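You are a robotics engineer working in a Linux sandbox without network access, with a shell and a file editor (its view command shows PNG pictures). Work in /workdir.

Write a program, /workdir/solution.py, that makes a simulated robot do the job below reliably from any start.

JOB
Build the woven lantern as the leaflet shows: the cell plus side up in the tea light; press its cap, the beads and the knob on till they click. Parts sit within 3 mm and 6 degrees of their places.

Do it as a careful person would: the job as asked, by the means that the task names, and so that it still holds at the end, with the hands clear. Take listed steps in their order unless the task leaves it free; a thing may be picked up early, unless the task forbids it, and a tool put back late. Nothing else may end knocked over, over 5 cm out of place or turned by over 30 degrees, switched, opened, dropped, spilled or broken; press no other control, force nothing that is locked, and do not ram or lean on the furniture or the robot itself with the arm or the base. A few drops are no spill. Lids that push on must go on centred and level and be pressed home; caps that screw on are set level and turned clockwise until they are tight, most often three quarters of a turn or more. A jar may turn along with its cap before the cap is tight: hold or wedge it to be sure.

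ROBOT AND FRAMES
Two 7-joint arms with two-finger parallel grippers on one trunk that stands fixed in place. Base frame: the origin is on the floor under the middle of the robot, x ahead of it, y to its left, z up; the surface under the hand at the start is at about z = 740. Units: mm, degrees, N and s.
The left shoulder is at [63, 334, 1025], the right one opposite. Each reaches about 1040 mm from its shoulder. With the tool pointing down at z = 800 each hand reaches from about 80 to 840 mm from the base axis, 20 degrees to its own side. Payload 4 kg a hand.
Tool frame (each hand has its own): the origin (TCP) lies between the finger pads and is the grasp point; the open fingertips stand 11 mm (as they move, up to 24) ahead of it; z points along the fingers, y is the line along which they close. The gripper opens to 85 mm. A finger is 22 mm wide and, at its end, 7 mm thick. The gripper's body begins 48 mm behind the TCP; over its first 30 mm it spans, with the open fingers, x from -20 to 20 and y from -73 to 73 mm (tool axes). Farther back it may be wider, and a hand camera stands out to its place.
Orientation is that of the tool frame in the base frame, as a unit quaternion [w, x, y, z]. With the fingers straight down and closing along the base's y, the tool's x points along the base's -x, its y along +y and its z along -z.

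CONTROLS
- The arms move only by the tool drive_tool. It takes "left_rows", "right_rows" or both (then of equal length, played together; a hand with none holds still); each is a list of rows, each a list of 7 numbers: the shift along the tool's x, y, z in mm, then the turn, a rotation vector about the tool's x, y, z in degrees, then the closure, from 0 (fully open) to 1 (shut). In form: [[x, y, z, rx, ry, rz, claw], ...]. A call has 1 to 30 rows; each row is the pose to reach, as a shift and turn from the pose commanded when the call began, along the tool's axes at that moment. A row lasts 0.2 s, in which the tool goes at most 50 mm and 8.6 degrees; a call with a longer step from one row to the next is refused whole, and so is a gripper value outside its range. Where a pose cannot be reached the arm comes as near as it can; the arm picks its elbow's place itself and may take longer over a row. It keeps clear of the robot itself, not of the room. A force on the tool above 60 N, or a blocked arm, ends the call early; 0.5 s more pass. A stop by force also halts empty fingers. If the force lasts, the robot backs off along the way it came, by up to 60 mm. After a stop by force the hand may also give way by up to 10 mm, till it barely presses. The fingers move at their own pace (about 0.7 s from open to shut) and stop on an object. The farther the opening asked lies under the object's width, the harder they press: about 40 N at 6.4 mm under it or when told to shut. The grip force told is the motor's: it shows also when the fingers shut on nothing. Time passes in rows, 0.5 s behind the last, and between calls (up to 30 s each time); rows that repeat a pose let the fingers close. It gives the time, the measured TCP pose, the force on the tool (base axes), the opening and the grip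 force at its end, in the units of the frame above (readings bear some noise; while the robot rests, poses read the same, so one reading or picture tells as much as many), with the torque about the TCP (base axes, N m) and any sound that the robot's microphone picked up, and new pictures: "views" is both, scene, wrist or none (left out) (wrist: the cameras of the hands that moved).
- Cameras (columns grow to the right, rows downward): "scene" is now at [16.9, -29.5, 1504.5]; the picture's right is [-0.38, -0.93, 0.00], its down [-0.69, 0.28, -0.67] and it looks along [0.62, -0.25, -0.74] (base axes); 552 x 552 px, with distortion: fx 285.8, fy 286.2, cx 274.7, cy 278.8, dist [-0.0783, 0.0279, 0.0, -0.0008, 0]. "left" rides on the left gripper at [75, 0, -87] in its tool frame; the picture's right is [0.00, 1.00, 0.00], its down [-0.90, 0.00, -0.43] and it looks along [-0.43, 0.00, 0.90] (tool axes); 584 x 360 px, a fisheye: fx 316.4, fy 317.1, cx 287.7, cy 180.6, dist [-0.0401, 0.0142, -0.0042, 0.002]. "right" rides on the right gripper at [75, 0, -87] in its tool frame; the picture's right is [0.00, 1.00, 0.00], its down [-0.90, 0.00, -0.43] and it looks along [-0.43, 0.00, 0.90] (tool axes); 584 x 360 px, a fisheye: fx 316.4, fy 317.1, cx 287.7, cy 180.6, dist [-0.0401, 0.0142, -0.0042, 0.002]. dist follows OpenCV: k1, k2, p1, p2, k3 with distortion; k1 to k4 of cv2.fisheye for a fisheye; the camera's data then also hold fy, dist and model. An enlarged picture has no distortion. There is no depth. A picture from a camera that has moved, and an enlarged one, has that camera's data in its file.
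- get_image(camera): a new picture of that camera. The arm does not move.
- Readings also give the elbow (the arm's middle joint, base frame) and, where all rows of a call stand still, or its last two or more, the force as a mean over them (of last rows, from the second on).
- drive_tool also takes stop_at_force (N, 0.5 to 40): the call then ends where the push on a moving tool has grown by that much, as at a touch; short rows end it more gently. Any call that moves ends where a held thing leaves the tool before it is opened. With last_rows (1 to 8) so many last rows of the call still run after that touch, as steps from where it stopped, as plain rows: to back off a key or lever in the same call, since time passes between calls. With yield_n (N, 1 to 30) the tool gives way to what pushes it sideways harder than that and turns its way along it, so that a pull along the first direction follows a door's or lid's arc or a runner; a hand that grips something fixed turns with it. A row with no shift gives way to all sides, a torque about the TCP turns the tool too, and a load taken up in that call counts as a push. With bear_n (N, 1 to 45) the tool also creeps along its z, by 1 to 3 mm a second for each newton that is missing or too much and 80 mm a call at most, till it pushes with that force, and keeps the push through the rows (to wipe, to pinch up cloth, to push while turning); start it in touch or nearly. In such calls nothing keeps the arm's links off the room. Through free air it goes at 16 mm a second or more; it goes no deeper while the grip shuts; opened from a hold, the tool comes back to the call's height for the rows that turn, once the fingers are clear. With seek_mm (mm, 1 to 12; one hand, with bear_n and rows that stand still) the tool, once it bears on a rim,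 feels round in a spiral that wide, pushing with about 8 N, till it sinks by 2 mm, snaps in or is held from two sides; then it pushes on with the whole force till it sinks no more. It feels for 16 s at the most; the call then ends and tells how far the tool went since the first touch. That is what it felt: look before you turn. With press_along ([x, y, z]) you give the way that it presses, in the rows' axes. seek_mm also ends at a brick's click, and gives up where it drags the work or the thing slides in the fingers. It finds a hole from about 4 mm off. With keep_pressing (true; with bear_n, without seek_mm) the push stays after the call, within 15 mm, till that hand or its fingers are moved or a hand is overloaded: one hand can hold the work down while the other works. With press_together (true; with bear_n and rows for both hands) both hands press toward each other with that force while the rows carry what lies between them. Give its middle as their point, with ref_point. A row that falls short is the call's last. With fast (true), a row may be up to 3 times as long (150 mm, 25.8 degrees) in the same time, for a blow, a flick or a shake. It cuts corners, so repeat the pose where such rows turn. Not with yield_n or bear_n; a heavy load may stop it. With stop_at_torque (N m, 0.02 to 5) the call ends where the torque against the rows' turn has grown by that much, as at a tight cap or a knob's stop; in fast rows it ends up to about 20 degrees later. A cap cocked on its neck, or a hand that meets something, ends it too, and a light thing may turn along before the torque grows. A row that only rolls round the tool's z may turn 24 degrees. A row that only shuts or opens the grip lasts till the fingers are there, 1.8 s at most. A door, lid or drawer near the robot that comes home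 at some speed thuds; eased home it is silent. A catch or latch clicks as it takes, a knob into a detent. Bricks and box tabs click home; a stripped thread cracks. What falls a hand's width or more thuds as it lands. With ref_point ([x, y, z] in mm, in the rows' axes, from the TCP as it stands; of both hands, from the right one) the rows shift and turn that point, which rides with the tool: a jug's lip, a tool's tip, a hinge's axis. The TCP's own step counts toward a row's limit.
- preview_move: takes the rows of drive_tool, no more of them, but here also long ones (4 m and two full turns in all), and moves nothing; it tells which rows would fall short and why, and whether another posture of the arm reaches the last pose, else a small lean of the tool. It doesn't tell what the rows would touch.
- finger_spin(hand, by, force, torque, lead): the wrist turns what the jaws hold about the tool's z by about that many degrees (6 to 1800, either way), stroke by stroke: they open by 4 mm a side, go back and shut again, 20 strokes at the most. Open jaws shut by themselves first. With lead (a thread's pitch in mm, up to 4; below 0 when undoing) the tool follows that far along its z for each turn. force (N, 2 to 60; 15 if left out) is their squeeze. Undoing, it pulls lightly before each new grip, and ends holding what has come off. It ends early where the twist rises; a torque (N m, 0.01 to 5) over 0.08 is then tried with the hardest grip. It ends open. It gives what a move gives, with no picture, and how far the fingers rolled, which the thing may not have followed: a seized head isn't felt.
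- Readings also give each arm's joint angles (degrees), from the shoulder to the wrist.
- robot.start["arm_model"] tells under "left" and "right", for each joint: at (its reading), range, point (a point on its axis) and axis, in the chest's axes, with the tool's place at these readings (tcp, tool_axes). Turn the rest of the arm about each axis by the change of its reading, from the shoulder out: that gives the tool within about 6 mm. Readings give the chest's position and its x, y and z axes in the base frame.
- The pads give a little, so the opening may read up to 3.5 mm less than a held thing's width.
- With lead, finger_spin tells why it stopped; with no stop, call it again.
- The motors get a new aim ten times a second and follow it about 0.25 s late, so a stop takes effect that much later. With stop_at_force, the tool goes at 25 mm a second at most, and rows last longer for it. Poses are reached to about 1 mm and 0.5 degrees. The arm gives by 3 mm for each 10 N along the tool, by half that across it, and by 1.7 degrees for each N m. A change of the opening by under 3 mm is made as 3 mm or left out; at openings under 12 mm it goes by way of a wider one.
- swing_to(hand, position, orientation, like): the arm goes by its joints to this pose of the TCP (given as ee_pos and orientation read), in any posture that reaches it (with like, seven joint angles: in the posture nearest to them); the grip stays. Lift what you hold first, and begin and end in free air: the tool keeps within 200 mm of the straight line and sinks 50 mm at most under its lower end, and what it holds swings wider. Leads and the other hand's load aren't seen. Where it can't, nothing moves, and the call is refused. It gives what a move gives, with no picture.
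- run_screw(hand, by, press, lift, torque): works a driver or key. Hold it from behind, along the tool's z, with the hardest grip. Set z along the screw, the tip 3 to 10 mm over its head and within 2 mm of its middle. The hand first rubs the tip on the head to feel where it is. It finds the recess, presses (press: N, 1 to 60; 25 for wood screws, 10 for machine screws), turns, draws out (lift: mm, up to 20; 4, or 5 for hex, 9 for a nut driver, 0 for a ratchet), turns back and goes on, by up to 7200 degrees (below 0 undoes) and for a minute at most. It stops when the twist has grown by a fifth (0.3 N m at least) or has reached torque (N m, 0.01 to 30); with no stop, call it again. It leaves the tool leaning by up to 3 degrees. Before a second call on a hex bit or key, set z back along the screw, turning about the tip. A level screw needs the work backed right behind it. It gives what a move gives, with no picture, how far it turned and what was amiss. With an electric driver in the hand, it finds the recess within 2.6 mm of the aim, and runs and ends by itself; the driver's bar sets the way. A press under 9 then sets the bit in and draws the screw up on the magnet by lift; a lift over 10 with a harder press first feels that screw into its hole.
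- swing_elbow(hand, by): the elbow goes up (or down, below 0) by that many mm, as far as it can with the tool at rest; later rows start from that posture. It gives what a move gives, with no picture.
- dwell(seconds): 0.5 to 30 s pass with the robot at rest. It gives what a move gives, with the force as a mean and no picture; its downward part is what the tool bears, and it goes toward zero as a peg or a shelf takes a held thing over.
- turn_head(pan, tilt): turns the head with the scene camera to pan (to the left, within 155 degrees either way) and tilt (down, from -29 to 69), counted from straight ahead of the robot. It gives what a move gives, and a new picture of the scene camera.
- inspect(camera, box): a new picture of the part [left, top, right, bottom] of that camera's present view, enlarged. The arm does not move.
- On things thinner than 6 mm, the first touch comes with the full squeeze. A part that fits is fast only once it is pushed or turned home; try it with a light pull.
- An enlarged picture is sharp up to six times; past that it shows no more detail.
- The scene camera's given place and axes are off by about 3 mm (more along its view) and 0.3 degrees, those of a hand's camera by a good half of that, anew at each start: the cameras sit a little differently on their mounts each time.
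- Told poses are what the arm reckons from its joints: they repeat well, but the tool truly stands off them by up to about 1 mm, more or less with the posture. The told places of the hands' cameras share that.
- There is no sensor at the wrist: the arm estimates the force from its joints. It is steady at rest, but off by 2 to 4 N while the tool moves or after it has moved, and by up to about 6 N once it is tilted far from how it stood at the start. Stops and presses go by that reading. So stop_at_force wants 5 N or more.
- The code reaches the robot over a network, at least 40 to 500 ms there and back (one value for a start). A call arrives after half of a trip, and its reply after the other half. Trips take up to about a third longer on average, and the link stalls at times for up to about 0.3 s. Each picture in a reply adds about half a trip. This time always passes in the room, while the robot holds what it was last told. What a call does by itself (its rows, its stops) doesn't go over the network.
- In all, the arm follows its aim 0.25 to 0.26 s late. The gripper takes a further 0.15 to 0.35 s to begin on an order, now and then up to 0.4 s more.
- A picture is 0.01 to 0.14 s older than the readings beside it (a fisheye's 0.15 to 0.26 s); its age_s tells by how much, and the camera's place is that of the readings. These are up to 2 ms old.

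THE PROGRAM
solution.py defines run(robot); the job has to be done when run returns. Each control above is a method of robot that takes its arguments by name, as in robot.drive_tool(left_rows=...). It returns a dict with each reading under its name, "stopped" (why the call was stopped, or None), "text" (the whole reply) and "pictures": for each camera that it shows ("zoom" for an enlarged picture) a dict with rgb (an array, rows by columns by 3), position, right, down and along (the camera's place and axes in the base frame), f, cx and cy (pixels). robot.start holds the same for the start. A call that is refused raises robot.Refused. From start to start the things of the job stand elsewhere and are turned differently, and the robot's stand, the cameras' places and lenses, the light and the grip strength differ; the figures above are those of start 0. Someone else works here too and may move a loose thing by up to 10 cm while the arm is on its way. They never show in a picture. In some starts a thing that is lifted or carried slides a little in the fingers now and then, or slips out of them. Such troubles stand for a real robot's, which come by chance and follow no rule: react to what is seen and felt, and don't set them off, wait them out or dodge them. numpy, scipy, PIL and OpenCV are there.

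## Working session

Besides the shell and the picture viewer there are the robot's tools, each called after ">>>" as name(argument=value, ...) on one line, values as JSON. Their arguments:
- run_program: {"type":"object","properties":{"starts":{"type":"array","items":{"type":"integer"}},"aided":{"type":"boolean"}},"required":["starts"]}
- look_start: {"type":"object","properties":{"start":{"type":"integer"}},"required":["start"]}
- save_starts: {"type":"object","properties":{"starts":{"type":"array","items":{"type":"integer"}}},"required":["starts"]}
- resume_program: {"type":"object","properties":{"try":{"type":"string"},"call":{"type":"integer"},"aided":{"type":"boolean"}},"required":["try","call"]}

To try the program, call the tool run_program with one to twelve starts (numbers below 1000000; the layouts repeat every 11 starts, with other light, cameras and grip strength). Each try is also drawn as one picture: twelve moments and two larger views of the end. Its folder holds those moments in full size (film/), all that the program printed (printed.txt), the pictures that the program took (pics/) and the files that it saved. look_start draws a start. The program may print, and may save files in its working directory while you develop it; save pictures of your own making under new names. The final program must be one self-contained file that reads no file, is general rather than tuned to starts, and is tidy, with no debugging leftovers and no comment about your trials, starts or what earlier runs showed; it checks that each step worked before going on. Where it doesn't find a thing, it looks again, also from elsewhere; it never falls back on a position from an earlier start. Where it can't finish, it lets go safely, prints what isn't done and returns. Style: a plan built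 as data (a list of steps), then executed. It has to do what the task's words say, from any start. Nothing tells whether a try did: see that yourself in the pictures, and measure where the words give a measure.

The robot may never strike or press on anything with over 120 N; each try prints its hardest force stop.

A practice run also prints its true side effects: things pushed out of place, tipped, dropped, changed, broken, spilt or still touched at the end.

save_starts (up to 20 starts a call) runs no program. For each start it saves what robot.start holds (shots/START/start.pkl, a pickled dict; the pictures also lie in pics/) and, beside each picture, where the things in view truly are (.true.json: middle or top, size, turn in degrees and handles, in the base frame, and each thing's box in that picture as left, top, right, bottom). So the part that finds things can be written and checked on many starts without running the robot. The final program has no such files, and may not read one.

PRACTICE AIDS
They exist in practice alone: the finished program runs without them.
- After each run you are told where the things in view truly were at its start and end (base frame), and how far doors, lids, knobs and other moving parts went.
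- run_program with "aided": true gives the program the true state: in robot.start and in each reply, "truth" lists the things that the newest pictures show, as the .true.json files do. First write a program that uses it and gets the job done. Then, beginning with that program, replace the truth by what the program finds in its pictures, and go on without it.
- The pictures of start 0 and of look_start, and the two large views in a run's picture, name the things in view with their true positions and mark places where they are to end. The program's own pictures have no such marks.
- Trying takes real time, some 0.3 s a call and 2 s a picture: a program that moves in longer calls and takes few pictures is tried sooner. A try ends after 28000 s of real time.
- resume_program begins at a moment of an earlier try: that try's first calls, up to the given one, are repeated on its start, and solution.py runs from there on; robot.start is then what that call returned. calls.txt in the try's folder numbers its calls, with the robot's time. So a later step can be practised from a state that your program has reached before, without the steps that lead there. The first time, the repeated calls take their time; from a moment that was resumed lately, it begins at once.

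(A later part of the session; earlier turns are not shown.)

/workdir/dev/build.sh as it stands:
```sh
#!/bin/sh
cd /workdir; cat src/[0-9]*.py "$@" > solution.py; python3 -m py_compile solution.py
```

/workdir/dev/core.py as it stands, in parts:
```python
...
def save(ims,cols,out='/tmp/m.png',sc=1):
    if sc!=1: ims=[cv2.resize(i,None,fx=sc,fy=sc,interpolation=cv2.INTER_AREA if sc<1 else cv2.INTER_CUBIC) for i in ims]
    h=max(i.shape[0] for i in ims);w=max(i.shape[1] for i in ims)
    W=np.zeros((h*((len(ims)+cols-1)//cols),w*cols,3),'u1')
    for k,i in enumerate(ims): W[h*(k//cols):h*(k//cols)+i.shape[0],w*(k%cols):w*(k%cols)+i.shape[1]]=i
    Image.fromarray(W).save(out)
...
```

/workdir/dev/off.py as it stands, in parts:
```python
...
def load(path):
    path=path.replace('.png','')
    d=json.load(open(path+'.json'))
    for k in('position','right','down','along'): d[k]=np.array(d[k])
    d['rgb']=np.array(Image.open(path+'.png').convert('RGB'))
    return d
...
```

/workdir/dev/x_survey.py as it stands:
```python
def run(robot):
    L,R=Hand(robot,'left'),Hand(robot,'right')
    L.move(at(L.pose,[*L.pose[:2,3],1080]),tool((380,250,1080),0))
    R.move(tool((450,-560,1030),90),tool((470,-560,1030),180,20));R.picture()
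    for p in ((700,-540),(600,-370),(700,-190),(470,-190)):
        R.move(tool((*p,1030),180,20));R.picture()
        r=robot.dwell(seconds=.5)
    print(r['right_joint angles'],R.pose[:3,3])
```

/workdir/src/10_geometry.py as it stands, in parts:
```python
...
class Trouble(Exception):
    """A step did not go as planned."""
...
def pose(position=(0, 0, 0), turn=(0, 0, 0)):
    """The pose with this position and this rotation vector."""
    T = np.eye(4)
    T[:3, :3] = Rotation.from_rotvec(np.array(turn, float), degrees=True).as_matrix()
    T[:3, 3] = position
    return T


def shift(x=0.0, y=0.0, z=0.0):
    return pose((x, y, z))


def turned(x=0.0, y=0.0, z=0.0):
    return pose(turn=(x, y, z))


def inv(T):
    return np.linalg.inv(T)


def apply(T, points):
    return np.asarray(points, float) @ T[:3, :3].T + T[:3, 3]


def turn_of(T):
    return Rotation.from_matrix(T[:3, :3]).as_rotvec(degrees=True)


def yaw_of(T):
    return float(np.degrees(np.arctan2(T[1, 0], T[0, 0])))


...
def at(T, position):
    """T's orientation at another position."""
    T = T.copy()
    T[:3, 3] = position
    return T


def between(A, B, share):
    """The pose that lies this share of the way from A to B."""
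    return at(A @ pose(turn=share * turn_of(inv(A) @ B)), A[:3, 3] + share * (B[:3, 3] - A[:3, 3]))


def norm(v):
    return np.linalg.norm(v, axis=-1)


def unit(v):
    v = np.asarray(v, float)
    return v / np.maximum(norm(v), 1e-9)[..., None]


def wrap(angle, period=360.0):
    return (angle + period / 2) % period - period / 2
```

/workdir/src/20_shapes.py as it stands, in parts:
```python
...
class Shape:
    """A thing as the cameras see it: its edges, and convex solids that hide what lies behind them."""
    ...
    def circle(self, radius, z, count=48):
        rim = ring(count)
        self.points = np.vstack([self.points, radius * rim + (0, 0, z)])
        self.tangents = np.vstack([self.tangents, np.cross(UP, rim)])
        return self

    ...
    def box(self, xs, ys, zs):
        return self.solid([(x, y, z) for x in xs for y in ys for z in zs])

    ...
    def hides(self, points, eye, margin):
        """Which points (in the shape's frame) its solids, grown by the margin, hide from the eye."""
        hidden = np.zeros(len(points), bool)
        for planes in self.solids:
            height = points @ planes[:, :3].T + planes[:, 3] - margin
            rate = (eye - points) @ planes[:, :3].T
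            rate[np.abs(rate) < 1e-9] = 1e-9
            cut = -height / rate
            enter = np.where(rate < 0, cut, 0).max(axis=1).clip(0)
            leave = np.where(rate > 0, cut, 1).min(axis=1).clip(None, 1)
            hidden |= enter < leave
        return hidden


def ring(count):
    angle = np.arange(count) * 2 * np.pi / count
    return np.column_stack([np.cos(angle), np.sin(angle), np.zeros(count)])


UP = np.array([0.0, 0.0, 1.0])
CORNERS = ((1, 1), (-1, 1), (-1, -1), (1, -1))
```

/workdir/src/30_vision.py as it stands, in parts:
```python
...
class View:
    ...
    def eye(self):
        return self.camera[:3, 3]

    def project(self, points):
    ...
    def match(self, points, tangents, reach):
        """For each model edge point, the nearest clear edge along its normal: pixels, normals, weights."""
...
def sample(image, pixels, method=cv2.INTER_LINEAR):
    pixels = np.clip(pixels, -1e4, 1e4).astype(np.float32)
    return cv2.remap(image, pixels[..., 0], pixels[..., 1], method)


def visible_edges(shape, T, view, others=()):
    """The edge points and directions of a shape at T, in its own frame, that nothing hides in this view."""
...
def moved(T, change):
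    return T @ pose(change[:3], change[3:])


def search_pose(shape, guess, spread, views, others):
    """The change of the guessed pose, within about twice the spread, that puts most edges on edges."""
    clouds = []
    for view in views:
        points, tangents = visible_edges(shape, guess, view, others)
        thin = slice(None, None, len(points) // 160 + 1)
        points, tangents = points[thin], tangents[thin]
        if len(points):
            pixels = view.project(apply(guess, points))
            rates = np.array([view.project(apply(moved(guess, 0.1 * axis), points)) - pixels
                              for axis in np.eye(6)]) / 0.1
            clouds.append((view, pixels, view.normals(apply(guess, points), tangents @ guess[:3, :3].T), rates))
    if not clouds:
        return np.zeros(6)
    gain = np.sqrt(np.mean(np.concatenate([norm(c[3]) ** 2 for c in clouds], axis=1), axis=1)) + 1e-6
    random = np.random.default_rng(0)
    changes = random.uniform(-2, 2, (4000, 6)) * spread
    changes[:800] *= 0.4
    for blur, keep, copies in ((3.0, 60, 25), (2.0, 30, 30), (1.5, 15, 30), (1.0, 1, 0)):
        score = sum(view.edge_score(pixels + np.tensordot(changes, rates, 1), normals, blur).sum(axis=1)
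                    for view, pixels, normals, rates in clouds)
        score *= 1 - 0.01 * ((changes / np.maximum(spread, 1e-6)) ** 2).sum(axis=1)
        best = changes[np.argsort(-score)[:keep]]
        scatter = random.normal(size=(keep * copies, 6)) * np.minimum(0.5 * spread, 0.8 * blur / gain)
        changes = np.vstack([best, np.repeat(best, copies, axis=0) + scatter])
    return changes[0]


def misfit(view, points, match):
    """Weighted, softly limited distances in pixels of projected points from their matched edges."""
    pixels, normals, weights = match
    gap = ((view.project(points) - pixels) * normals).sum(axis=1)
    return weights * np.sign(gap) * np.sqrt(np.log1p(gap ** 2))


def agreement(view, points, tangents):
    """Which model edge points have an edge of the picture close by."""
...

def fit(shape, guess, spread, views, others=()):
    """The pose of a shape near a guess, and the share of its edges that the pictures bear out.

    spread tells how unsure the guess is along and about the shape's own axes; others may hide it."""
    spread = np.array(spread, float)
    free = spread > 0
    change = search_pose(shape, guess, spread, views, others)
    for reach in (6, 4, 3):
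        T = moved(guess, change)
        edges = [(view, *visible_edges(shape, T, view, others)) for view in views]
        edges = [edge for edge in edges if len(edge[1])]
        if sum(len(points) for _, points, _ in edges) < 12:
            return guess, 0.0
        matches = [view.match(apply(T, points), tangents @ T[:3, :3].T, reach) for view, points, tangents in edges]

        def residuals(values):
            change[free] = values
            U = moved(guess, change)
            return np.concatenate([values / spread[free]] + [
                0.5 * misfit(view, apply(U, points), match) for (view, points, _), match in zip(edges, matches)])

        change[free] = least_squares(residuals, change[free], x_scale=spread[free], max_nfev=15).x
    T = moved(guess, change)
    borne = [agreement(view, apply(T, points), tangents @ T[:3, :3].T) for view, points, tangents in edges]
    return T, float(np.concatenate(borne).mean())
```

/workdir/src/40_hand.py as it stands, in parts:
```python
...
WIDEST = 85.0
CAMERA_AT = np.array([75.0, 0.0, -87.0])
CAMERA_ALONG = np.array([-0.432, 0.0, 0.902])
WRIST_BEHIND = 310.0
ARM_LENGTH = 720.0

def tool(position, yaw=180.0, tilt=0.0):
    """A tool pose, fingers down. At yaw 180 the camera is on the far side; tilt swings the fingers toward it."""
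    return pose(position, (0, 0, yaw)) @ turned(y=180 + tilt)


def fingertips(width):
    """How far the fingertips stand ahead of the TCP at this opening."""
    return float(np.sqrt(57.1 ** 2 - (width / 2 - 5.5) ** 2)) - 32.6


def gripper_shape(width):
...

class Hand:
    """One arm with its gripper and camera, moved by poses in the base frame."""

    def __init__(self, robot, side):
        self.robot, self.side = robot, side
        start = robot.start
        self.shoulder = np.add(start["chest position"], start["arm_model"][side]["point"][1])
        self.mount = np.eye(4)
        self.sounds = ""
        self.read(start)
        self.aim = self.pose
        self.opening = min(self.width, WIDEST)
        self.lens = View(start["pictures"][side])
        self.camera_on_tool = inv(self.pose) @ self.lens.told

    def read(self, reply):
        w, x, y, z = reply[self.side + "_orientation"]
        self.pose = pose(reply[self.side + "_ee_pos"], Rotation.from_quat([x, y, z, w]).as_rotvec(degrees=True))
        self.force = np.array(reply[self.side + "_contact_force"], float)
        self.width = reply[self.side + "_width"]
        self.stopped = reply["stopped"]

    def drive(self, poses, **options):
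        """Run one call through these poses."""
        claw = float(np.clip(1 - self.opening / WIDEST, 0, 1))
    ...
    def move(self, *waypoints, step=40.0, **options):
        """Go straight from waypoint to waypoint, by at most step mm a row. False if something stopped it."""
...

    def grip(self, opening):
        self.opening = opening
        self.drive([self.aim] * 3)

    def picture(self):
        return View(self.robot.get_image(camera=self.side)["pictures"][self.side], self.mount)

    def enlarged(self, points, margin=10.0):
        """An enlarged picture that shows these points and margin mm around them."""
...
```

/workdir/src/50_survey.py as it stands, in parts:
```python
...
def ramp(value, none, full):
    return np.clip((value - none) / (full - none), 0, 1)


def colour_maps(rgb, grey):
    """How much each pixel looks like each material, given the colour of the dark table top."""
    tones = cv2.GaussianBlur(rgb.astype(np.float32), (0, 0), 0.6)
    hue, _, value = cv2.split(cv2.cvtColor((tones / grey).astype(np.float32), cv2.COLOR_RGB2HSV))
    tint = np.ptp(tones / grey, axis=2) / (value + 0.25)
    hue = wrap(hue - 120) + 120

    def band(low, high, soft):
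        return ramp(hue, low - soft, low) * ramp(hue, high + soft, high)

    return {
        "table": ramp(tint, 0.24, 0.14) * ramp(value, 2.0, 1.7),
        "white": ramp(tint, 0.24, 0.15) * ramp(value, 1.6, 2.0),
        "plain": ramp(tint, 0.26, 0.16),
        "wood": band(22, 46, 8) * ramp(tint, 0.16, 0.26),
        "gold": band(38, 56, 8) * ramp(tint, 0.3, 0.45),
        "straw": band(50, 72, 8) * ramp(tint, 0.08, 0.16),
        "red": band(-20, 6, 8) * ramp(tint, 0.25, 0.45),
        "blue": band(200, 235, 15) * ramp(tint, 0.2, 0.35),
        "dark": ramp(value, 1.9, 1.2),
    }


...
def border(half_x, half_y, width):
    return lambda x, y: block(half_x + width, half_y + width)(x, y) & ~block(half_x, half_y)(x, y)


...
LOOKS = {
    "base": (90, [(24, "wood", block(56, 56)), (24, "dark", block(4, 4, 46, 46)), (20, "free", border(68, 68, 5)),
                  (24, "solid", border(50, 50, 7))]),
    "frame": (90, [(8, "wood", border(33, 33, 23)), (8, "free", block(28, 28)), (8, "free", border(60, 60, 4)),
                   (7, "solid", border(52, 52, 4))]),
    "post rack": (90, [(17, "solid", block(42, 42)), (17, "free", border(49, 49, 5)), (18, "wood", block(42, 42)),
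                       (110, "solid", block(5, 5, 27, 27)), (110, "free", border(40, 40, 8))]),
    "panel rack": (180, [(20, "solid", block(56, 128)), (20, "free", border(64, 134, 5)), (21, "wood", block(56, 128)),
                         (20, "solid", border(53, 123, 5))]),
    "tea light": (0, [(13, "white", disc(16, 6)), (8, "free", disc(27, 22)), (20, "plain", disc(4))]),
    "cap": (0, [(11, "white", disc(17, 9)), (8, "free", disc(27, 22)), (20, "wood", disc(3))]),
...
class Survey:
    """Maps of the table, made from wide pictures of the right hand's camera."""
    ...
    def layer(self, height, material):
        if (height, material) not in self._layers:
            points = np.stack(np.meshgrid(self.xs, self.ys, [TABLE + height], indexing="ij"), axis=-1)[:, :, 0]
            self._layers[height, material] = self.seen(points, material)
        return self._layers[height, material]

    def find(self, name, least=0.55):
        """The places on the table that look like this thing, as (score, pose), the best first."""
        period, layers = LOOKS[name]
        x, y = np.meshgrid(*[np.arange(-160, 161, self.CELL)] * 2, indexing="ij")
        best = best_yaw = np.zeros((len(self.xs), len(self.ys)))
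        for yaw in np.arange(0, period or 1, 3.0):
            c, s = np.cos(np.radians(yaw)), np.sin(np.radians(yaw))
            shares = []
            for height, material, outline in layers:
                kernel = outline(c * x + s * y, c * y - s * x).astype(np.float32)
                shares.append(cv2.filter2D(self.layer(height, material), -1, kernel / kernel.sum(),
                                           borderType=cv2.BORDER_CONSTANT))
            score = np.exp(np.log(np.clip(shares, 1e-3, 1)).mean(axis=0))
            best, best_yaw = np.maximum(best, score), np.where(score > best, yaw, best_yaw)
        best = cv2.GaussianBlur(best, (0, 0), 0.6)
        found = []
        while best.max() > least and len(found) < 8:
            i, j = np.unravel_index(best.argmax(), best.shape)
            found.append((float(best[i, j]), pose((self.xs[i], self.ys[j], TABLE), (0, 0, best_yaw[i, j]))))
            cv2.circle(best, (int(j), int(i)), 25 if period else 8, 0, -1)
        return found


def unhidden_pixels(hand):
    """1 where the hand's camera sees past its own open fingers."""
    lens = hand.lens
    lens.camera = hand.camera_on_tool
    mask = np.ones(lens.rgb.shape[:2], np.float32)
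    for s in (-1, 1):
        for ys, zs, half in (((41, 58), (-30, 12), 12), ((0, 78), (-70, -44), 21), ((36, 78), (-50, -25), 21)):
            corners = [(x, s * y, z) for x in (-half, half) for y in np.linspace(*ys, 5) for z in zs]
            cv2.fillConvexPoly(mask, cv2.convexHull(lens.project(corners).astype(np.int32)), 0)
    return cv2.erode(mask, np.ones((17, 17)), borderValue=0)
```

View /tmp/m.png

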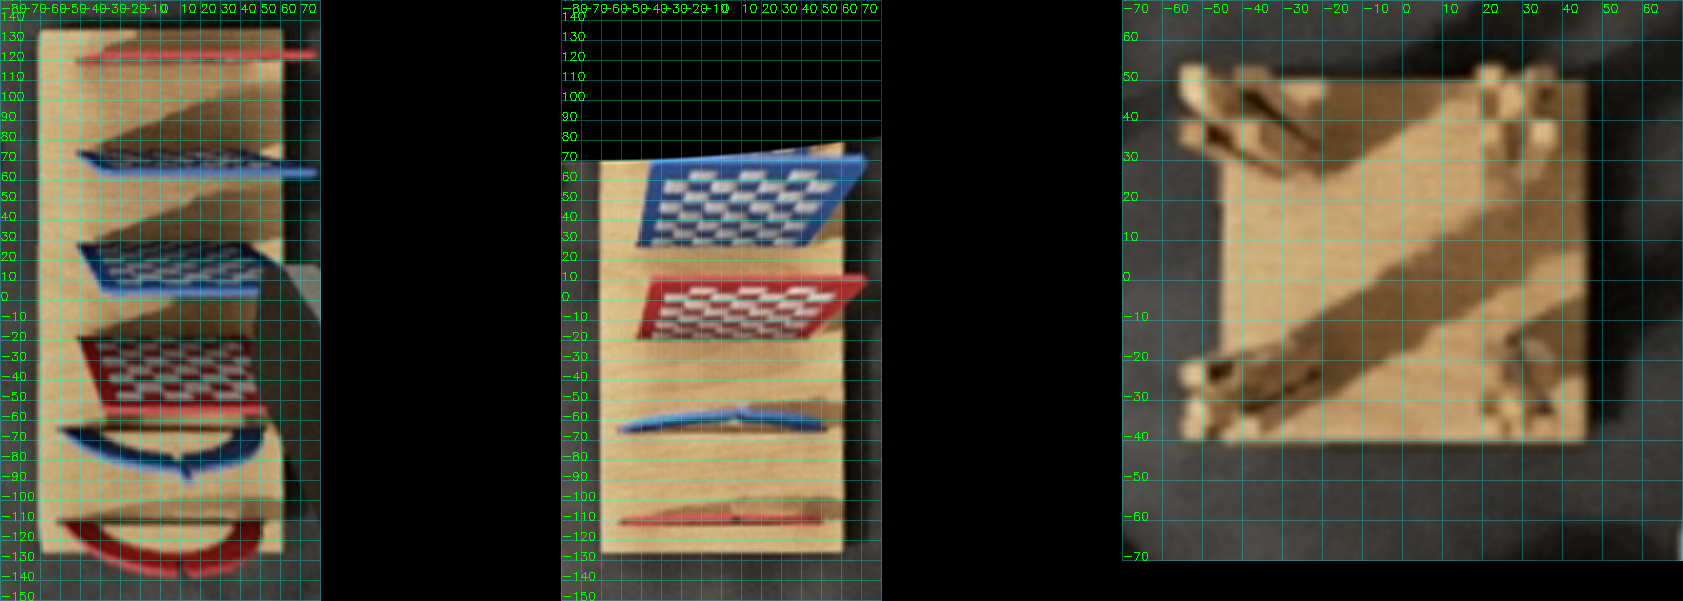

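```bash
cd /workdir; python3 - <<'E'
s=open('src/50_survey.py').read()
a=s.index("    tones = cv2.GaussianBlur(rgb"); b=s.index("    hue = wrap")
s=s[:a]+'''    tones = cv2.GaussianBlur(rgb.astype(np.float32), (0, 0), 0.6) / grey.mean()
    cast = (grey / grey.mean()) ** (1 - 0.55 * ramp(tones.mean(axis=2, keepdims=True), 1.0, 2.5))
    tones = (tones / cast).astype(np.float32)
    hue, _, value = cv2.split(cv2.cvtColor(tones, cv2.COLOR_RGB2HSV))
    tint = np.ptp(tones, axis=2) / (value + 0.25)
'''+s[b:]
s=s.replace('band(22, 46, 8) * ramp(tint, 0.16, 0.26)','band(24, 50, 10) * ramp(tint, 0.1, 0.2)')
s=s.replace('band(50, 72, 8) * ramp(tint, 0.08, 0.16)','band(46, 72, 8) * ramp(tint, 0.04, 0.1)')
s=s.replace('"white": ramp(tint, 0.24, 0.15)','"white": ramp(tint, 0.18, 0.1)').replace('"plain": ramp(tint, 0.26, 0.16)','"plain": ramp(tint, 0.18, 0.1)')
s=s.replace('border(64, 134, 5)','border(64, 133, 5)').replace('border(53, 123, 5)','border(55, 124, 5)')
s=s.replace('''def unhidden_pixels''','''    def heights(self):
        """How high things stand on each cell of the map, at the most."""
        levels = np.array([5, 12, 20, 30, 45, 60, 75, 90, 105, 120, 135, 150, 170, 190, 210])
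        solid = np.array([self.layer(level, "solid") > 0.5 for level in levels[:-1]])
        grounded = solid & (solid.cumsum(axis=0) >= 0.7 * np.arange(1, len(levels))[:, None, None])
        return (grounded * levels[1:, None, None]).max(axis=0).astype(np.float32)

    def cells(self, points):
        """The columns and rows of the map that lie under these points."""
        return (np.asarray(points)[..., 1::-1] - (self.ys[0], self.xs[0])) / self.CELL


def unhidden_pixels''').replace("        return found\n\n\n    def heights","        return found\n\n    def heights")
open('src/50_survey.py','w').write(s)
s=open('src/20_shapes.py').read()
s=s.replace('''        return hidden
''','''        return hidden

    def distance(self, points):
        """About how far these points (in the shape's frame) lie outside it."""
        return np.min([(points @ planes[:, :3].T + planes[:, 3]).max(axis=1) for planes in self.solids], axis=0)
''')
open('src/20_shapes.py','w').write(s)
s=open('src/40_hand.py').read()
s=s.replace('ARM_LENGTH = 720.0','ARM_LENGTH = 724.0')
s=s.replace('''class Hand:''','''@lru_cache(maxsize=None)
def gripper_skin(width):
    """Points on the gripper's outside, in the tool frame."""
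    shape, clouds = gripper_shape(width), []
    tip = fingertips(width)
    for pitch, zs, half_x, half_y in ((2.5, (tip - 40, tip), 12, width / 2 + 16), (6.0, (-200, tip - 40), 102, 80)):
        grid = np.mgrid[-half_x:half_x:pitch, -half_y:half_y:pitch, zs[1] - 0.1:zs[0]:-pitch].reshape(3, -1).T
        depth = -shape.distance(grid)
        clouds.append(grid[(depth >= -0.2 * pitch) & (depth < 0.8 * pitch)])
    return np.vstack(clouds)


class Hand:''')
s=s.replace('''        self.stopped = reply["stopped"]
''','''        self.stopped = reply["stopped"]
        self.clicks += "click" in reply["text"]
        devread(self, reply)  #DEV
''').replace('self.sounds = ""','self.clicks = 0')
s=s.replace('''    def grip(self, opening):''','''    def settle(self, goal, points=((0, 0, 20),), within=0.3):
        """Work off the arm's dead band, until these points of the tool frame stand over their places."""
        for _ in range(9):
            off = apply(self.pose, points) - apply(goal, points)
            if norm(off[:, :2]).max() < within and np.abs(off[:, 2]).max() < 2 * within:
                return
            if not self.move(goal, step=10):
                return
        note('   unsettled', off.round(2).tolist())  #DEV

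    def spare_reach(self, T):
        return ARM_LENGTH - norm(apply(T, (0, 0, -WRIST_BEHIND)) - self.shoulder)

    def within_reach(self, T):
        """T, drawn in toward the shoulder at the same height if it lies too far out."""
        while self.spare_reach(T) < 0:
            T = pose(2 * unit((self.shoulder - apply(T, (0, 0, -WRIST_BEHIND))) * (1, 1, 0))) @ T
        return T

    def grip(self, opening):''')
open('src/40_hand.py','w').write(s)
s=open('src/10_geometry.py').read()
s="from dataclasses import dataclass\nfrom functools import lru_cache\n\n"+s
open('src/10_geometry.py','w').write(s)
E
cat > src/60_kinds.py <<'E'
# ---------------------------------------------------------------- how each kind of part is handled

@dataclass(frozen=True)
class Kind:
    """Lengths are in the part's own frame."""
    low: float              # its lowest and highest point
    high: float
    rest: float             # how high its origin lies over the table before it is taken
    width: float            # between the pads
    play: float             # how much wider the fingers open
    holds: tuple            # where the pads may meet it
    depth: float            # how far the fingertips reach past that point
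    tilts: tuple            # how the tool may be tilted
    period: float           # the turn after which it looks the same; 0 if it is round
    entry: float            # from its first touch to its seat
    feet: tuple             # the points that have to meet their places
    sway: float             # how far it may have swung between the pads, in degrees
    lift: float = 8.0       # straight up, to get it free
    snaps: bool = False


MIDDLE = ((0, 0, 0),)
KINDS = {
    "tea light": Kind(0, 14, 0, 33, 18, ((0, 0, 12),), 2.5, (0,), 0, 7, MIDDLE, 1.5),
    "cell": Kind(0, 5, 14, 24.5, 14, ((0, 0, 3.5),), 2, (0,), 0, 4, MIDDLE, 1.5),
    "cap": Kind(0, 31, 0, 38.8, 14, ((0, 0, 7),), 4, (0, 5, 10), 0, 6, MIDDLE, 1.5, snaps=True),
    "shade": Kind(0, 70, 0, 56.6, 14, ((0, 0, 60),), 10, (0, 5, 10, 20, 30), 0, 7, MIDDLE, 1.5),
    "post": Kind(-12, 120, 18, 14, 14, ((0, 0, 88),), 12, (15, 20, 25), 90, 12, ((0, 0, -12),), 1.5, lift=18),
    "panel": Kind(0, 100, 5, 2.4, 14, tuple((x, 0, 91) for x in (0, -10, 10)), 9, (0, 10, 20, 25, 30, 35, 40), 180,
                  POST_HEIGHT, ((-42, 0, 0), (42, 0, 0)), 1.5, lift=21),
    "frame": Kind(0, 8, 0, 27, 12, ((44.5, 0, 5), (-44.5, 0, 5), (0, 44.5, 5), (0, -44.5, 5)), 3.5, (0, 4, 8), 90, 18,
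                  tuple((POST_SPAN * i, POST_SPAN * j, 0) for i, j in CORNERS), 1.5),
    "bead": Kind(0, 17, 0, 18.8, 12, ((0, 0, 7.7),), 5.5, (0, -10, 10, -18, 18, 25), 0, 10, MIDDLE, 0, snaps=True),
    "arch": Kind(-6, 61, 11, 3, 13, ((0, 0, 44), (-19, 0, 41), (19, 0, 41)), 9, (0,), 180, 6,
                 ((-44, 0, -6), (44, 0, -6)), 1.5, lift=21),
    "knob": Kind(0, 22, 0, 23.8, 12, ((0, 0, 9.7),), 6.5, (0, -10, 10, -18, 18, 25), 0, 10, MIDDLE, 0, snaps=True),
}


@dataclass(frozen=True)
class Step:
    name: str
    kind: str
    on: tuple               # the parts that take it
    place: tuple            # x, y, z and turn, from the middle of the base's top
    colour: str = ""


def post_name(i, j):
    return f"{'far' if i > 0 else 'near'} {'left' if j > 0 else 'right'} post"


DECK = POST_HEIGHT + FRAME_THICK
POST_ORDER = ((1, -1), (-1, -1), (1, 1), (-1, 1))
PLAN = [
    Step("tea light", "tea light", ("base",), (0, 0, 0, 0)),
    Step("cell", "cell", ("tea light",), (0, 0, 10, 0)),
    Step("cap", "cap", ("tea light",), (0, 0, 8, 0)),
    Step("shade", "shade", ("base",), (0, 0, 0, 0)),
    *[Step(post_name(i, j), "post", ("base",), (POST_SPAN * i, POST_SPAN * j, 0, 0)) for i, j in POST_ORDER],
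    Step("far panel", "panel", (post_name(1, 1), post_name(1, -1)), (POST_SPAN, 0, 0, 90), "red"),
    Step("right panel", "panel", (post_name(1, -1), post_name(-1, -1)), (0, -POST_SPAN, 0, 0), "blue"),
    Step("left panel", "panel", (post_name(1, 1), post_name(-1, 1)), (0, POST_SPAN, 0, 0), "blue"),
    Step("near panel", "panel", (post_name(-1, 1), post_name(-1, -1)), (-POST_SPAN, 0, 0, 90), "red"),
    Step("frame", "frame", tuple(post_name(i, j) for i, j in CORNERS), (0, 0, POST_HEIGHT, 0)),
    *[Step("bead on the " + post_name(i, j), "bead", ("frame",), (POST_SPAN * i, POST_SPAN * j, DECK, 0))
      for i, j in POST_ORDER],
    Step("red arch", "arch", ("frame",), (0, 0, DECK, 0), "red"),
    Step("blue arch", "arch", ("frame",), (0, 0, DECK, 90), "blue"),
    Step("knob", "knob", ("blue arch",), (0, 0, DECK + ARCH_RADIUS, 0)),
]


E
cat > src/70_builder.py <<'E'
# ---------------------------------------------------------------- building

def calibrate(views, base, base_spread, mount_spread):
    """The camera's mount and the base's pose that best explain several views of the base."""
    shape, matched = SHAPES["base"], []
    for view in views:
        T, quality = fit(shape, base, (3, 3, 2, 0.3, 0.3, 1.5), [view])
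        note('  calib view', p6(T), round(quality, 2)); show('calib', [view], [(shape, T)])  #DEV
        if quality < 0.45:
            raise Trouble("the base is not clearly seen")
        points, tangents = visible_edges(shape, T, view)
        matched.append((view, points, view.match(apply(T, points), tangents @ T[:3, :3].T, 3)))

    def residuals(x):
        for view in views:
            view.camera = moved(view.told, x[:6])
        T = moved(base, [*x[6:9], 0, 0, x[9]])
        return np.concatenate([x / (*mount_spread, *base_spread)]
                              + [0.3 * misfit(view, apply(T, points), match) for view, points, match in matched])

    x = least_squares(residuals, np.zeros(10)).x
    note('  calibrated', x.round(2))  #DEV
    return moved(np.eye(4), x[:6]), moved(base, [*x[6:9], 0, 0, x[9]])


class Builder:
    """The right hand builds; the left hand's camera watches from the side."""

    def __init__(self, robot):
        self.hand, self.watcher = Hand(robot, "right"), Hand(robot, "left")
        self.built = {}
        self.racks = {}
        self.emptied = []
        self.survey = None
        self.held = None

    # ---- getting about

    @property
    def base(self):
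        return self.built["base"][1]

    @property
    def table(self):
        return self.base[2, 3] - BASE_TOP if self.built else TABLE

    def lantern(self, but=()):
        return [(SHAPES[kind], T) for name, (kind, T) in self.built.items() if name not in but]

    def gripper(self):
        return [(gripper_shape(self.hand.width), self.hand.pose)]

    def aloft(self, T):
        """T, raised until the fingers and their load pass over everything on the table."""
        top = max([self.table + 145] + [U[2, 3] + KINDS[kind].high for kind, U in self.built.values() if kind in KINDS])
        lowest = T[2, 3] - 28
        if self.held:
            lowest = min(lowest, apply(T @ self.held[1], (0, 0, KINDS[self.held[0]].low))[2])
        return self.hand.within_reach(shift(z=max(0, top + 22 - lowest)) @ T)

    def travel(self, goal):
        """Up, across with the wrist turning the way that its joint allows, and to a stop above the goal."""
        start, end = self.aloft(self.hand.aim), self.aloft(goal)
        turn = yaw_of(end) - yaw_of(start)
        way = [at(turned(z=share * turn) @ between(start, at(turned(z=-turn) @ end, end[:3, 3]), share),
                  between(start, end, share)[:3, 3]) for share in (1 / 3, 2 / 3)]
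        self.go(start, *map(self.hand.within_reach, way), end)

    def go(self, *waypoints, **options):
        if not self.hand.move(*waypoints, **options):
            raise Trouble(f"the arm stopped on its way ({self.hand.stopped})")

    # ---- looking

    def look_around(self):
        hand, views = self.hand, []
        hand.opening = WIDEST
        spots = [(x, y) for k, y in enumerate((-350, -70, 210)) for x in (350, 520, 690)[::1 if k % 2 == 0 else -1]]
        for k, (x, y) in enumerate(spots):
            goal = hand.within_reach(tool((hand.shoulder[0] + x, hand.shoulder[1] + y, TABLE + 290), 180, 20))
            self.travel(goal) if k == 0 else self.go(goal)
            views.append(hand.picture())
        self.survey = Survey(views, unhidden_pixels(hand), hand.shoulder)

    def prepare(self):
        """Find the base, and learn from it how the two hand cameras sit on their mounts."""
        hand, watcher = self.hand, self.watcher
        parked = tool(watcher.shoulder + (300, -120, 60), 0)
        watcher.move(at(watcher.pose, (*watcher.pose[:2, 3], parked[2, 3])), parked)
        self.look_around()
        found = self.survey.find("base")
        if not found:
            raise Trouble("the base is not to be seen")
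        base = pose(found[0][1][:3, 3] + (0, 0, BASE_TOP), (0, 0, wrap(yaw_of(found[0][1]), 90)))
        corners = apply(base, [(58 * i, 58 * j, 0) for i, j in CORNERS])
        views = []
        for yaw, tilt, distance in ((180, 25, 280), (270, 0, 270), (90, 0, 270), (180, 0, 210)):
            goal = tool(base[:3, 3], yaw, tilt) @ pose(-CAMERA_AT - distance * CAMERA_ALONG)
            self.travel(goal)
            self.go(goal)
            views.append(hand.enlarged(corners))
        hand.grip(0)
        self.go(tool(apply(base, (-42, 0, fingertips(0) + 8))), step=20)
        if hand.move(shift(z=-16) @ hand.aim, step=1.5, stop_at_force=6):
            raise Trouble("the base is not to be felt")
        base[2, 3] = hand.pose[2, 3] - fingertips(0)
        self.go(self.aloft(hand.aim))
        hand.mount, base = calibrate(views, base, (5, 5, 0.1, 3), (2, 2, 2, 0.2, 0.2, 0.2))
        self.built["base"] = "base", base
        for view in self.survey.views:
            view.camera = view.told @ hand.mount
        self.survey = Survey(self.survey.views, self.survey.unhidden, hand.shoulder)
        self.post_watcher()

    def post_watcher(self):
        watcher = self.watcher
        sight = self.base[:3, 3] - watcher.shoulder
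        yaw = np.degrees(np.arctan2(sight[1], sight[0])) - 3
        watcher.move(tool(apply(self.base, (0, 0, 100)), yaw, -42) @ pose(-CAMERA_AT - 620 * CAMERA_ALONG))
        watcher.move(watcher.aim)
        view = watcher.enlarged(apply(self.base, [(58 * i, 58 * j, 0) for i, j in CORNERS]))
        watcher.mount, _ = calibrate([view], self.base, (0.01,) * 4, (2.5, 2.5, 2.5, 0.25, 0.25, 0.25))

    # ---- taking a part

    def candidates(self, step):
        """Where the last survey shows parts for this step, the likeliest first."""
        kind = KINDS[step.kind]
        if step.kind in LOOKS:
            places = [T for _, T in self.survey.find(step.kind, 0.65)]
        else:
            name = "post rack" if step.kind == "post" else "panel rack"
            if name not in self.racks:
                self.racks[name] = self.survey.find(name)[0][1]
            slots = [shift(27 * i, 27 * j) for i, j in CORNERS] if step.kind == "post" else \
                [shift(y=46 * (k - 2.5)) for k in range(6)]
            places = sorted((self.racks[name] @ slot for slot in slots), key=lambda T: norm(T[:3, 3] - self.hand.shoulder))
            if step.colour:
                places = [T for T in places if self.survey.card_in(T) == (step.kind, step.colour)]
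        return [at(T, (*T[:2, 3], self.table + kind.rest)) for T in places
                if all(norm(T[:2, 3] - spot) > 10 for spot in self.emptied)]

    def holds(self, step, T):
        """Every way to hold the part at T: the tool's pose, and how awkward it is."""
        kind = KINDS[step.kind]
        yaws = np.arange(0, 360, kind.period or 15) + (yaw_of(T) if kind.period else 0)
        for yaw in [yaw for yaw in yaws % 360 if 55 <= yaw <= 305]:
            for rank, point in enumerate(kind.holds):
                for tilt in kind.tilts:
                    slant = np.radians(abs(tilt))
                    aside = np.clip(tilt / 4, -5, 5) if step.kind in ("bead", "knob") else 0
                    depth = min(kind.depth, (point[2] - 1.4 - (11 - abs(aside)) * np.sin(slant)) / np.cos(slant))
                    hold = tool(apply(T, point), yaw, tilt) @ shift(aside, 0, depth - fingertips(kind.width))
                    if step.kind == "frame" and abs(unit(T[:3, :3] @ point) @ hold[:3, 1]) < 0.7:
                        continue
                    if self.hand.spare_reach(shift(z=kind.lift) @ hold) >= 0:
                        yield hold, abs(tilt) / 2 + abs(yaw - 175) / 60 + rank * (step.kind != "frame")

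    def seat_for(self, step, in_hand):
        """Of the like-looking ways that the part can sit, the one that leaves the gripper most room; and its cost."""
        kind, options = KINDS[step.kind], []
        skin = gripper_skin(kind.width + 8)
        skin = skin[skin[:, 2] > -130]
        seat = self.base @ pose(step.place[:3], (0, 0, step.place[3]))
        for turn in np.arange(0, 360, kind.period or 30) - (0 if kind.period else yaw_of(seat @ inv(in_hand))):
            hold = seat @ turned(z=turn) @ inv(in_hand)
            if abs(yaw_of(hold)) < 125 and self.hand.spare_reach(shift(z=kind.entry + 15) @ hold) >= 0:
                room = np.min([shape.distance(apply(inv(T) @ hold, skin))
                               for shape, T in self.lantern(but=("tea light", "cell", "cap"))], axis=0)
                options.append((ramp(room, 4, 0).sum() * (step.kind in ("panel", "arch")) + abs(yaw_of(hold) + 5) / 60,
                                seat @ turned(z=turn)))
        return min(options, key=lambda option: option[0], default=(np.inf, seat))

    def choose_hold(self, step, T):
        """The tool pose for taking the part that keeps clearest of its neighbours, here and on the lantern."""
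        kind = KINDS[step.kind]
        heights = self.survey.heights()
        if step.kind in LOOKS:
            own = np.zeros_like(heights)
            outline = np.vstack([SHAPES[step.kind].points, kind.width / 2 * ring(12)])
            cv2.fillConvexPoly(own, cv2.convexHull(self.survey.cells(apply(T, outline)).round().astype(np.int32)), 1)
            heights *= 1 - cv2.dilate(own, np.ones((5, 5)))
        else:
            heights *= 0
        margins = [cv2.dilate(heights, cv2.getStructuringElement(cv2.MORPH_ELLIPSE, (n, n))) for n in (1, 5, 11)]
        skin, options = gripper_skin(kind.width + kind.play), []
        for hold, cost in self.holds(step, T):
            points = apply(hold, skin)
            cells = self.survey.cells(points)[None]
            for tall, weight in zip(margins, (1.0, 0.3, 0.1)):
                under = sample(tall, cells, cv2.INTER_NEAREST)[0]
                cost += weight * np.sum((under > 0) & (under > points[:, 2] - self.table))
            options.append((cost, hold))
        if not options:
            raise Trouble(f"the {step.kind} is out of reach")
        options = sorted(options, key=lambda option: option[0])[:12 if kind.period else 1]
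        options = [(cost + self.seat_for(step, inv(hold) @ T)[0], hold) for cost, hold in options]
        cost, hold = min(options, key=lambda option: option[0])
        note('  hold', p6(T), 'yaw %.0f tilt %.0f cost %.1f' % (yaw_of(hold) + 180, np.degrees(np.arcsin(hold[2, 0])), cost), apply(inv(T) @ hold, (0, 0, 15)).round())  #DEV
        return hold

    def outline(self, kind, T):
        """Points that span the part."""
        points = np.vstack([SHAPES[kind].points, 12 * ring(4), (0, 0, KINDS[kind].low), (0, 0, KINDS[kind].high)])
        return apply(T, points)

    def take(self, step, T):
        """Look closely at the part near T, grip it and lift it. False if it isn't there."""
        hand, kind, shape = self.hand, KINDS[step.kind], SHAPES[step.kind]
        hold = self.choose_hold(step, T)
        in_hand = inv(hold) @ T
        tips = apply(inv(in_hand), (0, 0, fingertips(kind.width)))[2]
        clear = (11 if step.kind == "cap" else kind.high) - tips + 18
        hand.opening = kind.width + kind.play
        above = hand.within_reach(shift(z=clear) @ hold)
        views = []
        if step.kind in LOOKS:
            self.travel(above)
        else:
            aside = hand.within_reach(pose(45 * unit(hand.shoulder * (1, 1, 0) - above[:3, 3] * (1, 1, 0)) + 30 * UP) @ above)
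            self.travel(aside)
            self.go(aside)
            views.append(hand.enlarged(self.outline(step.kind, T)))
        self.go(above, step=25)
        views.append(hand.enlarged(self.outline(step.kind, T)))
        lean = 0 if step.kind in LOOKS else 0.5
        rack = [] if step.kind in LOOKS else [(Shape().box((-80, 80), (-80, 80), (0, 17.5 if step.kind == "post" else 21)), at(T, (*T[:2, 3], self.table)))]
        others = self.gripper() + rack + self.lantern()
        T, quality = fit(shape, T, (2, 2, 0.7, lean, lean / 2, 1.5 if kind.period else 0), views, others)
        note('  look', p6(T), round(quality, 2)); show('look ' + step.name, views, [(shape, T)], others)  #DEV
        if quality < 0.4:
            return False
        hold = T @ inv(in_hand)
        self.go(hand.within_reach(shift(z=clear - 12) @ hold), step=10)
        self.go(hold, step=5, stop_at_force=8)
        hand.settle(hold, within=0.4)
        hand.grip(kind.width - 2 if step.kind == "shade" else 0)
        note('  gripped', hand.width, hand.force)  #DEV
        if not kind.width - 4.5 < hand.width < kind.width + 2:
            hand.grip(kind.width + kind.play)
            return False
        in_hand = inv(hand.pose) @ T
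        centred = min(apply(in_hand, kind.holds), key=norm)[1]
        self.held = step.kind, shift(y=-centred) @ in_hand
        self.emptied.append(T[:2, 3])
        self.go(pose(kind.lift * T[:3, 2]) @ hand.aim, step=5)
        return True

    # ---- fitting a part

    def aim_point(self, step, seat):
        """The seat, shifted and turned to follow the parts that take it, as they really stand."""
        kind = KINDS[step.kind]
        if len(step.on) == 1:
            on_kind, on = self.built[step.on[0]]
            z = step.place[2] - next((other.place[2] for other in PLAN if other.name == step.on[0]), 0)
            turn = wrap(yaw_of(on) - yaw_of(self.base), 90) if on_kind == "frame" else 0
            middle = apply(on, (0, 0, z))
            if step.kind == "knob":
                middle[:2] = apply(on, (0, 0, z + kind.entry))[:2]
            return at(turned(z=turn) @ seat, middle + apply(turned(z=turn + yaw_of(self.base)), (*step.place[:2], 0)))
        posts = [self.built[name][1] for name in step.on]
        real = np.array([apply(T, (0, 0, step.place[2] + kind.entry)) for T in posts])
        meant = apply(self.base, POST_SPAN * np.sign(apply(inv(self.base), real)) * (1, 1, 0))
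        a, b = ((points - points.mean(axis=0))[:, :2] @ (1, 1j) for points in (meant, real))
        turn = np.degrees(np.angle(np.sum(b * a.conj())))
        return at(turned(z=turn) @ seat, (*real.mean(axis=0)[:2], seat[2, 3]))

    def see_held(self, step):
        """Measure how the part sits in the fingers."""
        hand, kind, shape = self.hand, KINDS[step.kind], SHAPES[step.kind]
        T = hand.pose @ self.held[1]
        span = self.outline(step.kind, T)
        views = [hand.enlarged(span), self.watcher.enlarged(span)]
        others = self.gripper() + self.lantern()
        pads = at(hand.pose, apply(hand.pose, min(apply(self.held[1], kind.holds), key=norm)))
        firm = 0.4 * (kind.sway > 0)
        T, quality = fit(shape, T, (1.5, 0.3, 1.5, 2 * firm if step.kind == "frame" else firm, kind.sway, firm), views, others, pads)
        note('  held change', p6(inv(pads) @ T @ inv(hand.pose @ self.held[1]) @ pads), round(quality, 2), 'w', hand.width); show('held ' + step.name, views, [(shape, T)], others)  #DEV
        if quality < 0.35:
            raise Trouble(f"the {step.kind} is not seen in the fingers")
        self.held = step.kind, inv(hand.pose) @ T

    def height_over(self, seat):
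        return float((self.hand.pose @ self.held[1])[2, 3] - seat[2, 3])

    def put(self, step):
        hand, kind = self.hand, KINDS[step.kind]
        seat = self.aim_point(step, self.seat_for(step, self.held[1])[1])
        entry = 14 if step.name == "blue arch" else kind.entry

        def over(height):
            return shift(z=height) @ seat @ inv(self.held[1])

        hover = 50 if step.kind == "shade" else entry + 14
        self.travel(over(hover))
        self.go(over(hover), step=25)
        self.see_held(step)
        self.go(over(hover), over(entry + 1.5), step=6)
        hand.settle(over(entry + 1.5), apply(self.held[1], kind.feet))
        hand.move(shift(z=-min(entry + 3, 9)) @ hand.aim, step=1.5, stop_at_force=6)
        note('  entered', round(self.height_over(seat), 2), p6(inv(seat) @ hand.pose @ self.held[1]), hand.force)  #DEV
        if not hand.stopped or self.height_over(seat) < entry - 2.5:
            hand.move(shift(z=-self.height_over(seat) - 4) @ hand.aim, step=4 if entry > 50 else 2, stop_at_force=8)
        note('  down', round(self.height_over(seat), 2), p6(inv(seat) @ hand.pose @ self.held[1]), hand.force)  #DEV
        if kind.snaps:
            clicks = hand.clicks
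            for force in (12, 20, 30, 45):
                if hand.clicks == clicks:
                    hand.drive([hand.aim] * 8, bear_n=force, press_along=[float(v) for v in -hand.pose[2, :3]])
                    note('  pressed', force, p6(inv(seat) @ hand.pose @ self.held[1]), hand.force)  #DEV
        if hand.force[2] > 4:
            hand.move(shift(z=hand.force[2] / 3) @ hand.aim)
        hand.grip(max(kind.width + 8, 12.5))
        self.held = None
        self.go(shift(z=min(kind.high, 30) + 20) @ hand.aim, step=10)
        span = self.outline(step.kind, seat)
        views = [hand.enlarged(span), self.watcher.enlarged(span)]
        others = self.gripper() + self.lantern(but=("tea light",) if step.kind == "cell" else ())
        lean = 0.5 * (kind.sway > 0)
        T, quality = fit(SHAPES[step.kind], seat, (0.5, 0.5, 1.5, lean, lean, 1 if kind.period else 0), views, others)
        note('  seated', p6(inv(at(self.base, seat[:3, 3])) @ T @ inv(seat) @ at(self.base, seat[:3, 3])), round(quality, 2)); show('seated ' + step.name, views, [(SHAPES[step.kind], T)], others)  #DEV
        self.built[step.name] = step.kind, T

    def carry_out(self, step):
        note('STEP', step.name); checkpoint(self, step)  #DEV
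        if step.kind == "frame" or step.name == "bead on the far right post":
            self.look_around()
        for T in self.candidates(step):
            if self.take(step, T):
                return self.put(step)
        raise Trouble(f"no {step.kind} was found")


def run(robot):
    builder, steps = Builder(robot), PLAN
    builder, steps = resume(robot, builder, steps)  #DEV
    try:
        if not builder.built:
            builder.prepare()
        for step in steps:
            builder.carry_out(step)
    except Trouble as trouble:
        print("Stopped:", trouble)
E
python3 - <<'E'
s=open('/workdir/src/30_vision.py').read()
s=s.replace("def search_pose(shape, guess, spread, views, others):","def search_pose(shape, posed, spread, views, others):")
s=s.replace("    clouds = []\n","    clouds, guess = [], posed(np.zeros(6))\n")
s=s.replace("moved(guess, 0.1 * axis)","posed(0.1 * axis)").replace("moved(guess, change)","posed(change)")
s=s.replace("def fit(shape, guess, spread, views, others=()):","def fit(shape, guess, spread, views, others=(), pivot=None):")
s=s.replace('''along and about the shape's own axes; others may hide it."""
''','''along and about the axes of the pivot (if none, the shape's own);
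    others are the shapes that may hide it."""
    pivot = guess if pivot is None else pivot
    from_pivot = inv(pivot) @ guess

    def posed(values):
        return moved(pivot, values) @ from_pivot

''').replace("search_pose(shape, guess, spread","search_pose(shape, posed, spread")
open('/workdir/src/30_vision.py','w').write(s)
s=open('/workdir/src/50_survey.py').read()
s=s.replace('''    def heights(self):''','''    def card_in(self, slot):
        """The kind and colour of the card that stands in this slot of the rack, or None."""
        rims = {"panel": [(x, 0, 103) for x in range(-36, 37, 6)],
                "arch": [(47 * np.sin(a), 0, 11 + 47 * np.cos(a)) for a in np.linspace(-1, 1, 13)]}
        scores = {}
        for kind, rim in rims.items():
            points = apply(slot, np.array(rim) + np.arange(-3, 3.1, 1.0)[:, None, None] * (0, 1, 0))
            pixels = [view.project(points) for view in self.views]
            near = sorted((k for k in range(len(pixels)) if sample(self.unhidden, pixels[k]).min() > 0.5),
                          key=lambda k: norm(self.views[k].eye - slot[:3, 3]))[:4]
            for colour in ("red", "blue"):
                scores[kind, colour] = min((sample(self.colours[k][colour], pixels[k]).max(axis=0).mean()
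                                            for k in near), default=0)
        best = max(scores, key=lambda key: scores[key] + 0.2 * (key[0] == "panel"))
        note('   slot', slot[:2, 3].round(), best, np.round(list(scores.values()), 2))  #DEV
        return best if scores[best] > 0.3 else None

    def heights(self):''')
open('/workdir/src/50_survey.py','w').write(s)
E
cat > dev/hooks.py <<'E'


import pickle as _pk, os as _os, time as _tm
from PIL import Image as _Im
np.set_printoptions(precision=2, suppress=True, linewidth=200)
_S = dict(n=0, t=0, calls=0)
RESUME = None
ONLY = None
def p6(T): return np.r_[T[:3, 3], turn_of(T)].round(2)
def note(*a): print('%6.1f' % _S['t'], *a)
def devread(hand, reply):
    _S['t'] = reply['time']; _S['j'] = reply[hand.side + '_joint angles']
    for l in reply['text'].split('\n'):
        if not l.startswith(('time', 'left_', 'right_', 'chest', 'head pan', 'right joints allow', 'left joints allow')):
            note('    >', l[:60] if 'changed by as much' in l else l[:300])
def show(tag, views, items, others=()):
    ims = []
    for view in views:
        im = view.rgb.copy()
        for shape, T in items:
            p, t = visible_edges(shape, T, view, others)
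            if not len(p): continue
            ok = agreement(view, apply(T, p), t @ T[:3, :3].T)
            for (u, v), k in zip(view.project(apply(T, p)), ok):
                cv2.circle(im, (int(u * 16), int(v * 16)), 14, (0, 255, 0) if k else (255, 0, 255), -1, cv2.LINE_AA, 4)
        c = np.zeros((584, 584, 3), 'u1'); c[:im.shape[0], :im.shape[1]] = im[:584, :584]
        ims.append(c)
    _S['n'] += 1
    name = 'o%03d_%s' % (_S['n'], tag.replace(' ', '_'))
    _Im.fromarray(np.hstack(ims)).save(name + '.jpg', quality=90)
def checkpoint(b, step):
    sv = b.survey
    key = id(sv)
    if _S.get('sv') is not sv:
        _S['sv'] = sv; _S['svn'] = 'sv%d.pkl' % PLAN.index(step)
        _pk.dump(([{k: v for k, v in w.__dict__.items() if k not in ('_slopes', 'hiding')} for w in sv.views]), open(_S['svn'], 'wb'))
    d = {k: v for k, v in b.__dict__.items() if k not in ('hand', 'watcher', 'survey')}
    h = [{k: v for k, v in x.__dict__.items() if k not in ('robot', 'lens')} for x in (b.hand, b.watcher)]
    lens = [{k: v for k, v in x.lens.__dict__.items() if k != 'rgb'} for x in (b.hand, b.watcher)]
    _pk.dump((d, h, lens, _S['svn'], _S['t']), open('ck%d.pkl' % PLAN.index(step), 'wb'))
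def _mk(cls, d):
    o = cls.__new__(cls); o.__dict__.update(d); return o
def restore(robot, folder, k):
    d, h, lens, svn, t = _pk.load(open(f'{folder}/ck{k}.pkl', 'rb'))
    b = _mk(Builder, d)
    b.hand, b.watcher = (_mk(Hand, dict(x, robot=robot, lens=_mk(View, dict(l, rgb=np.zeros((360, 584, 3), 'u1'))))) for x, l in zip(h, lens))
    b.survey = Survey([_mk(View, dict(v, _slopes={}, hiding=[])) for v in _pk.load(open(f'{folder}/{svn}', 'rb'))], unhidden_pixels(b.hand), b.hand.shoulder)
    return b
def resume(robot, builder, steps):
    return builder, ([s for i, s in enumerate(steps) if i in ONLY] if ONLY else steps)
E
dev/build.sh dev/hooks.py
```

```text
(no output)
```

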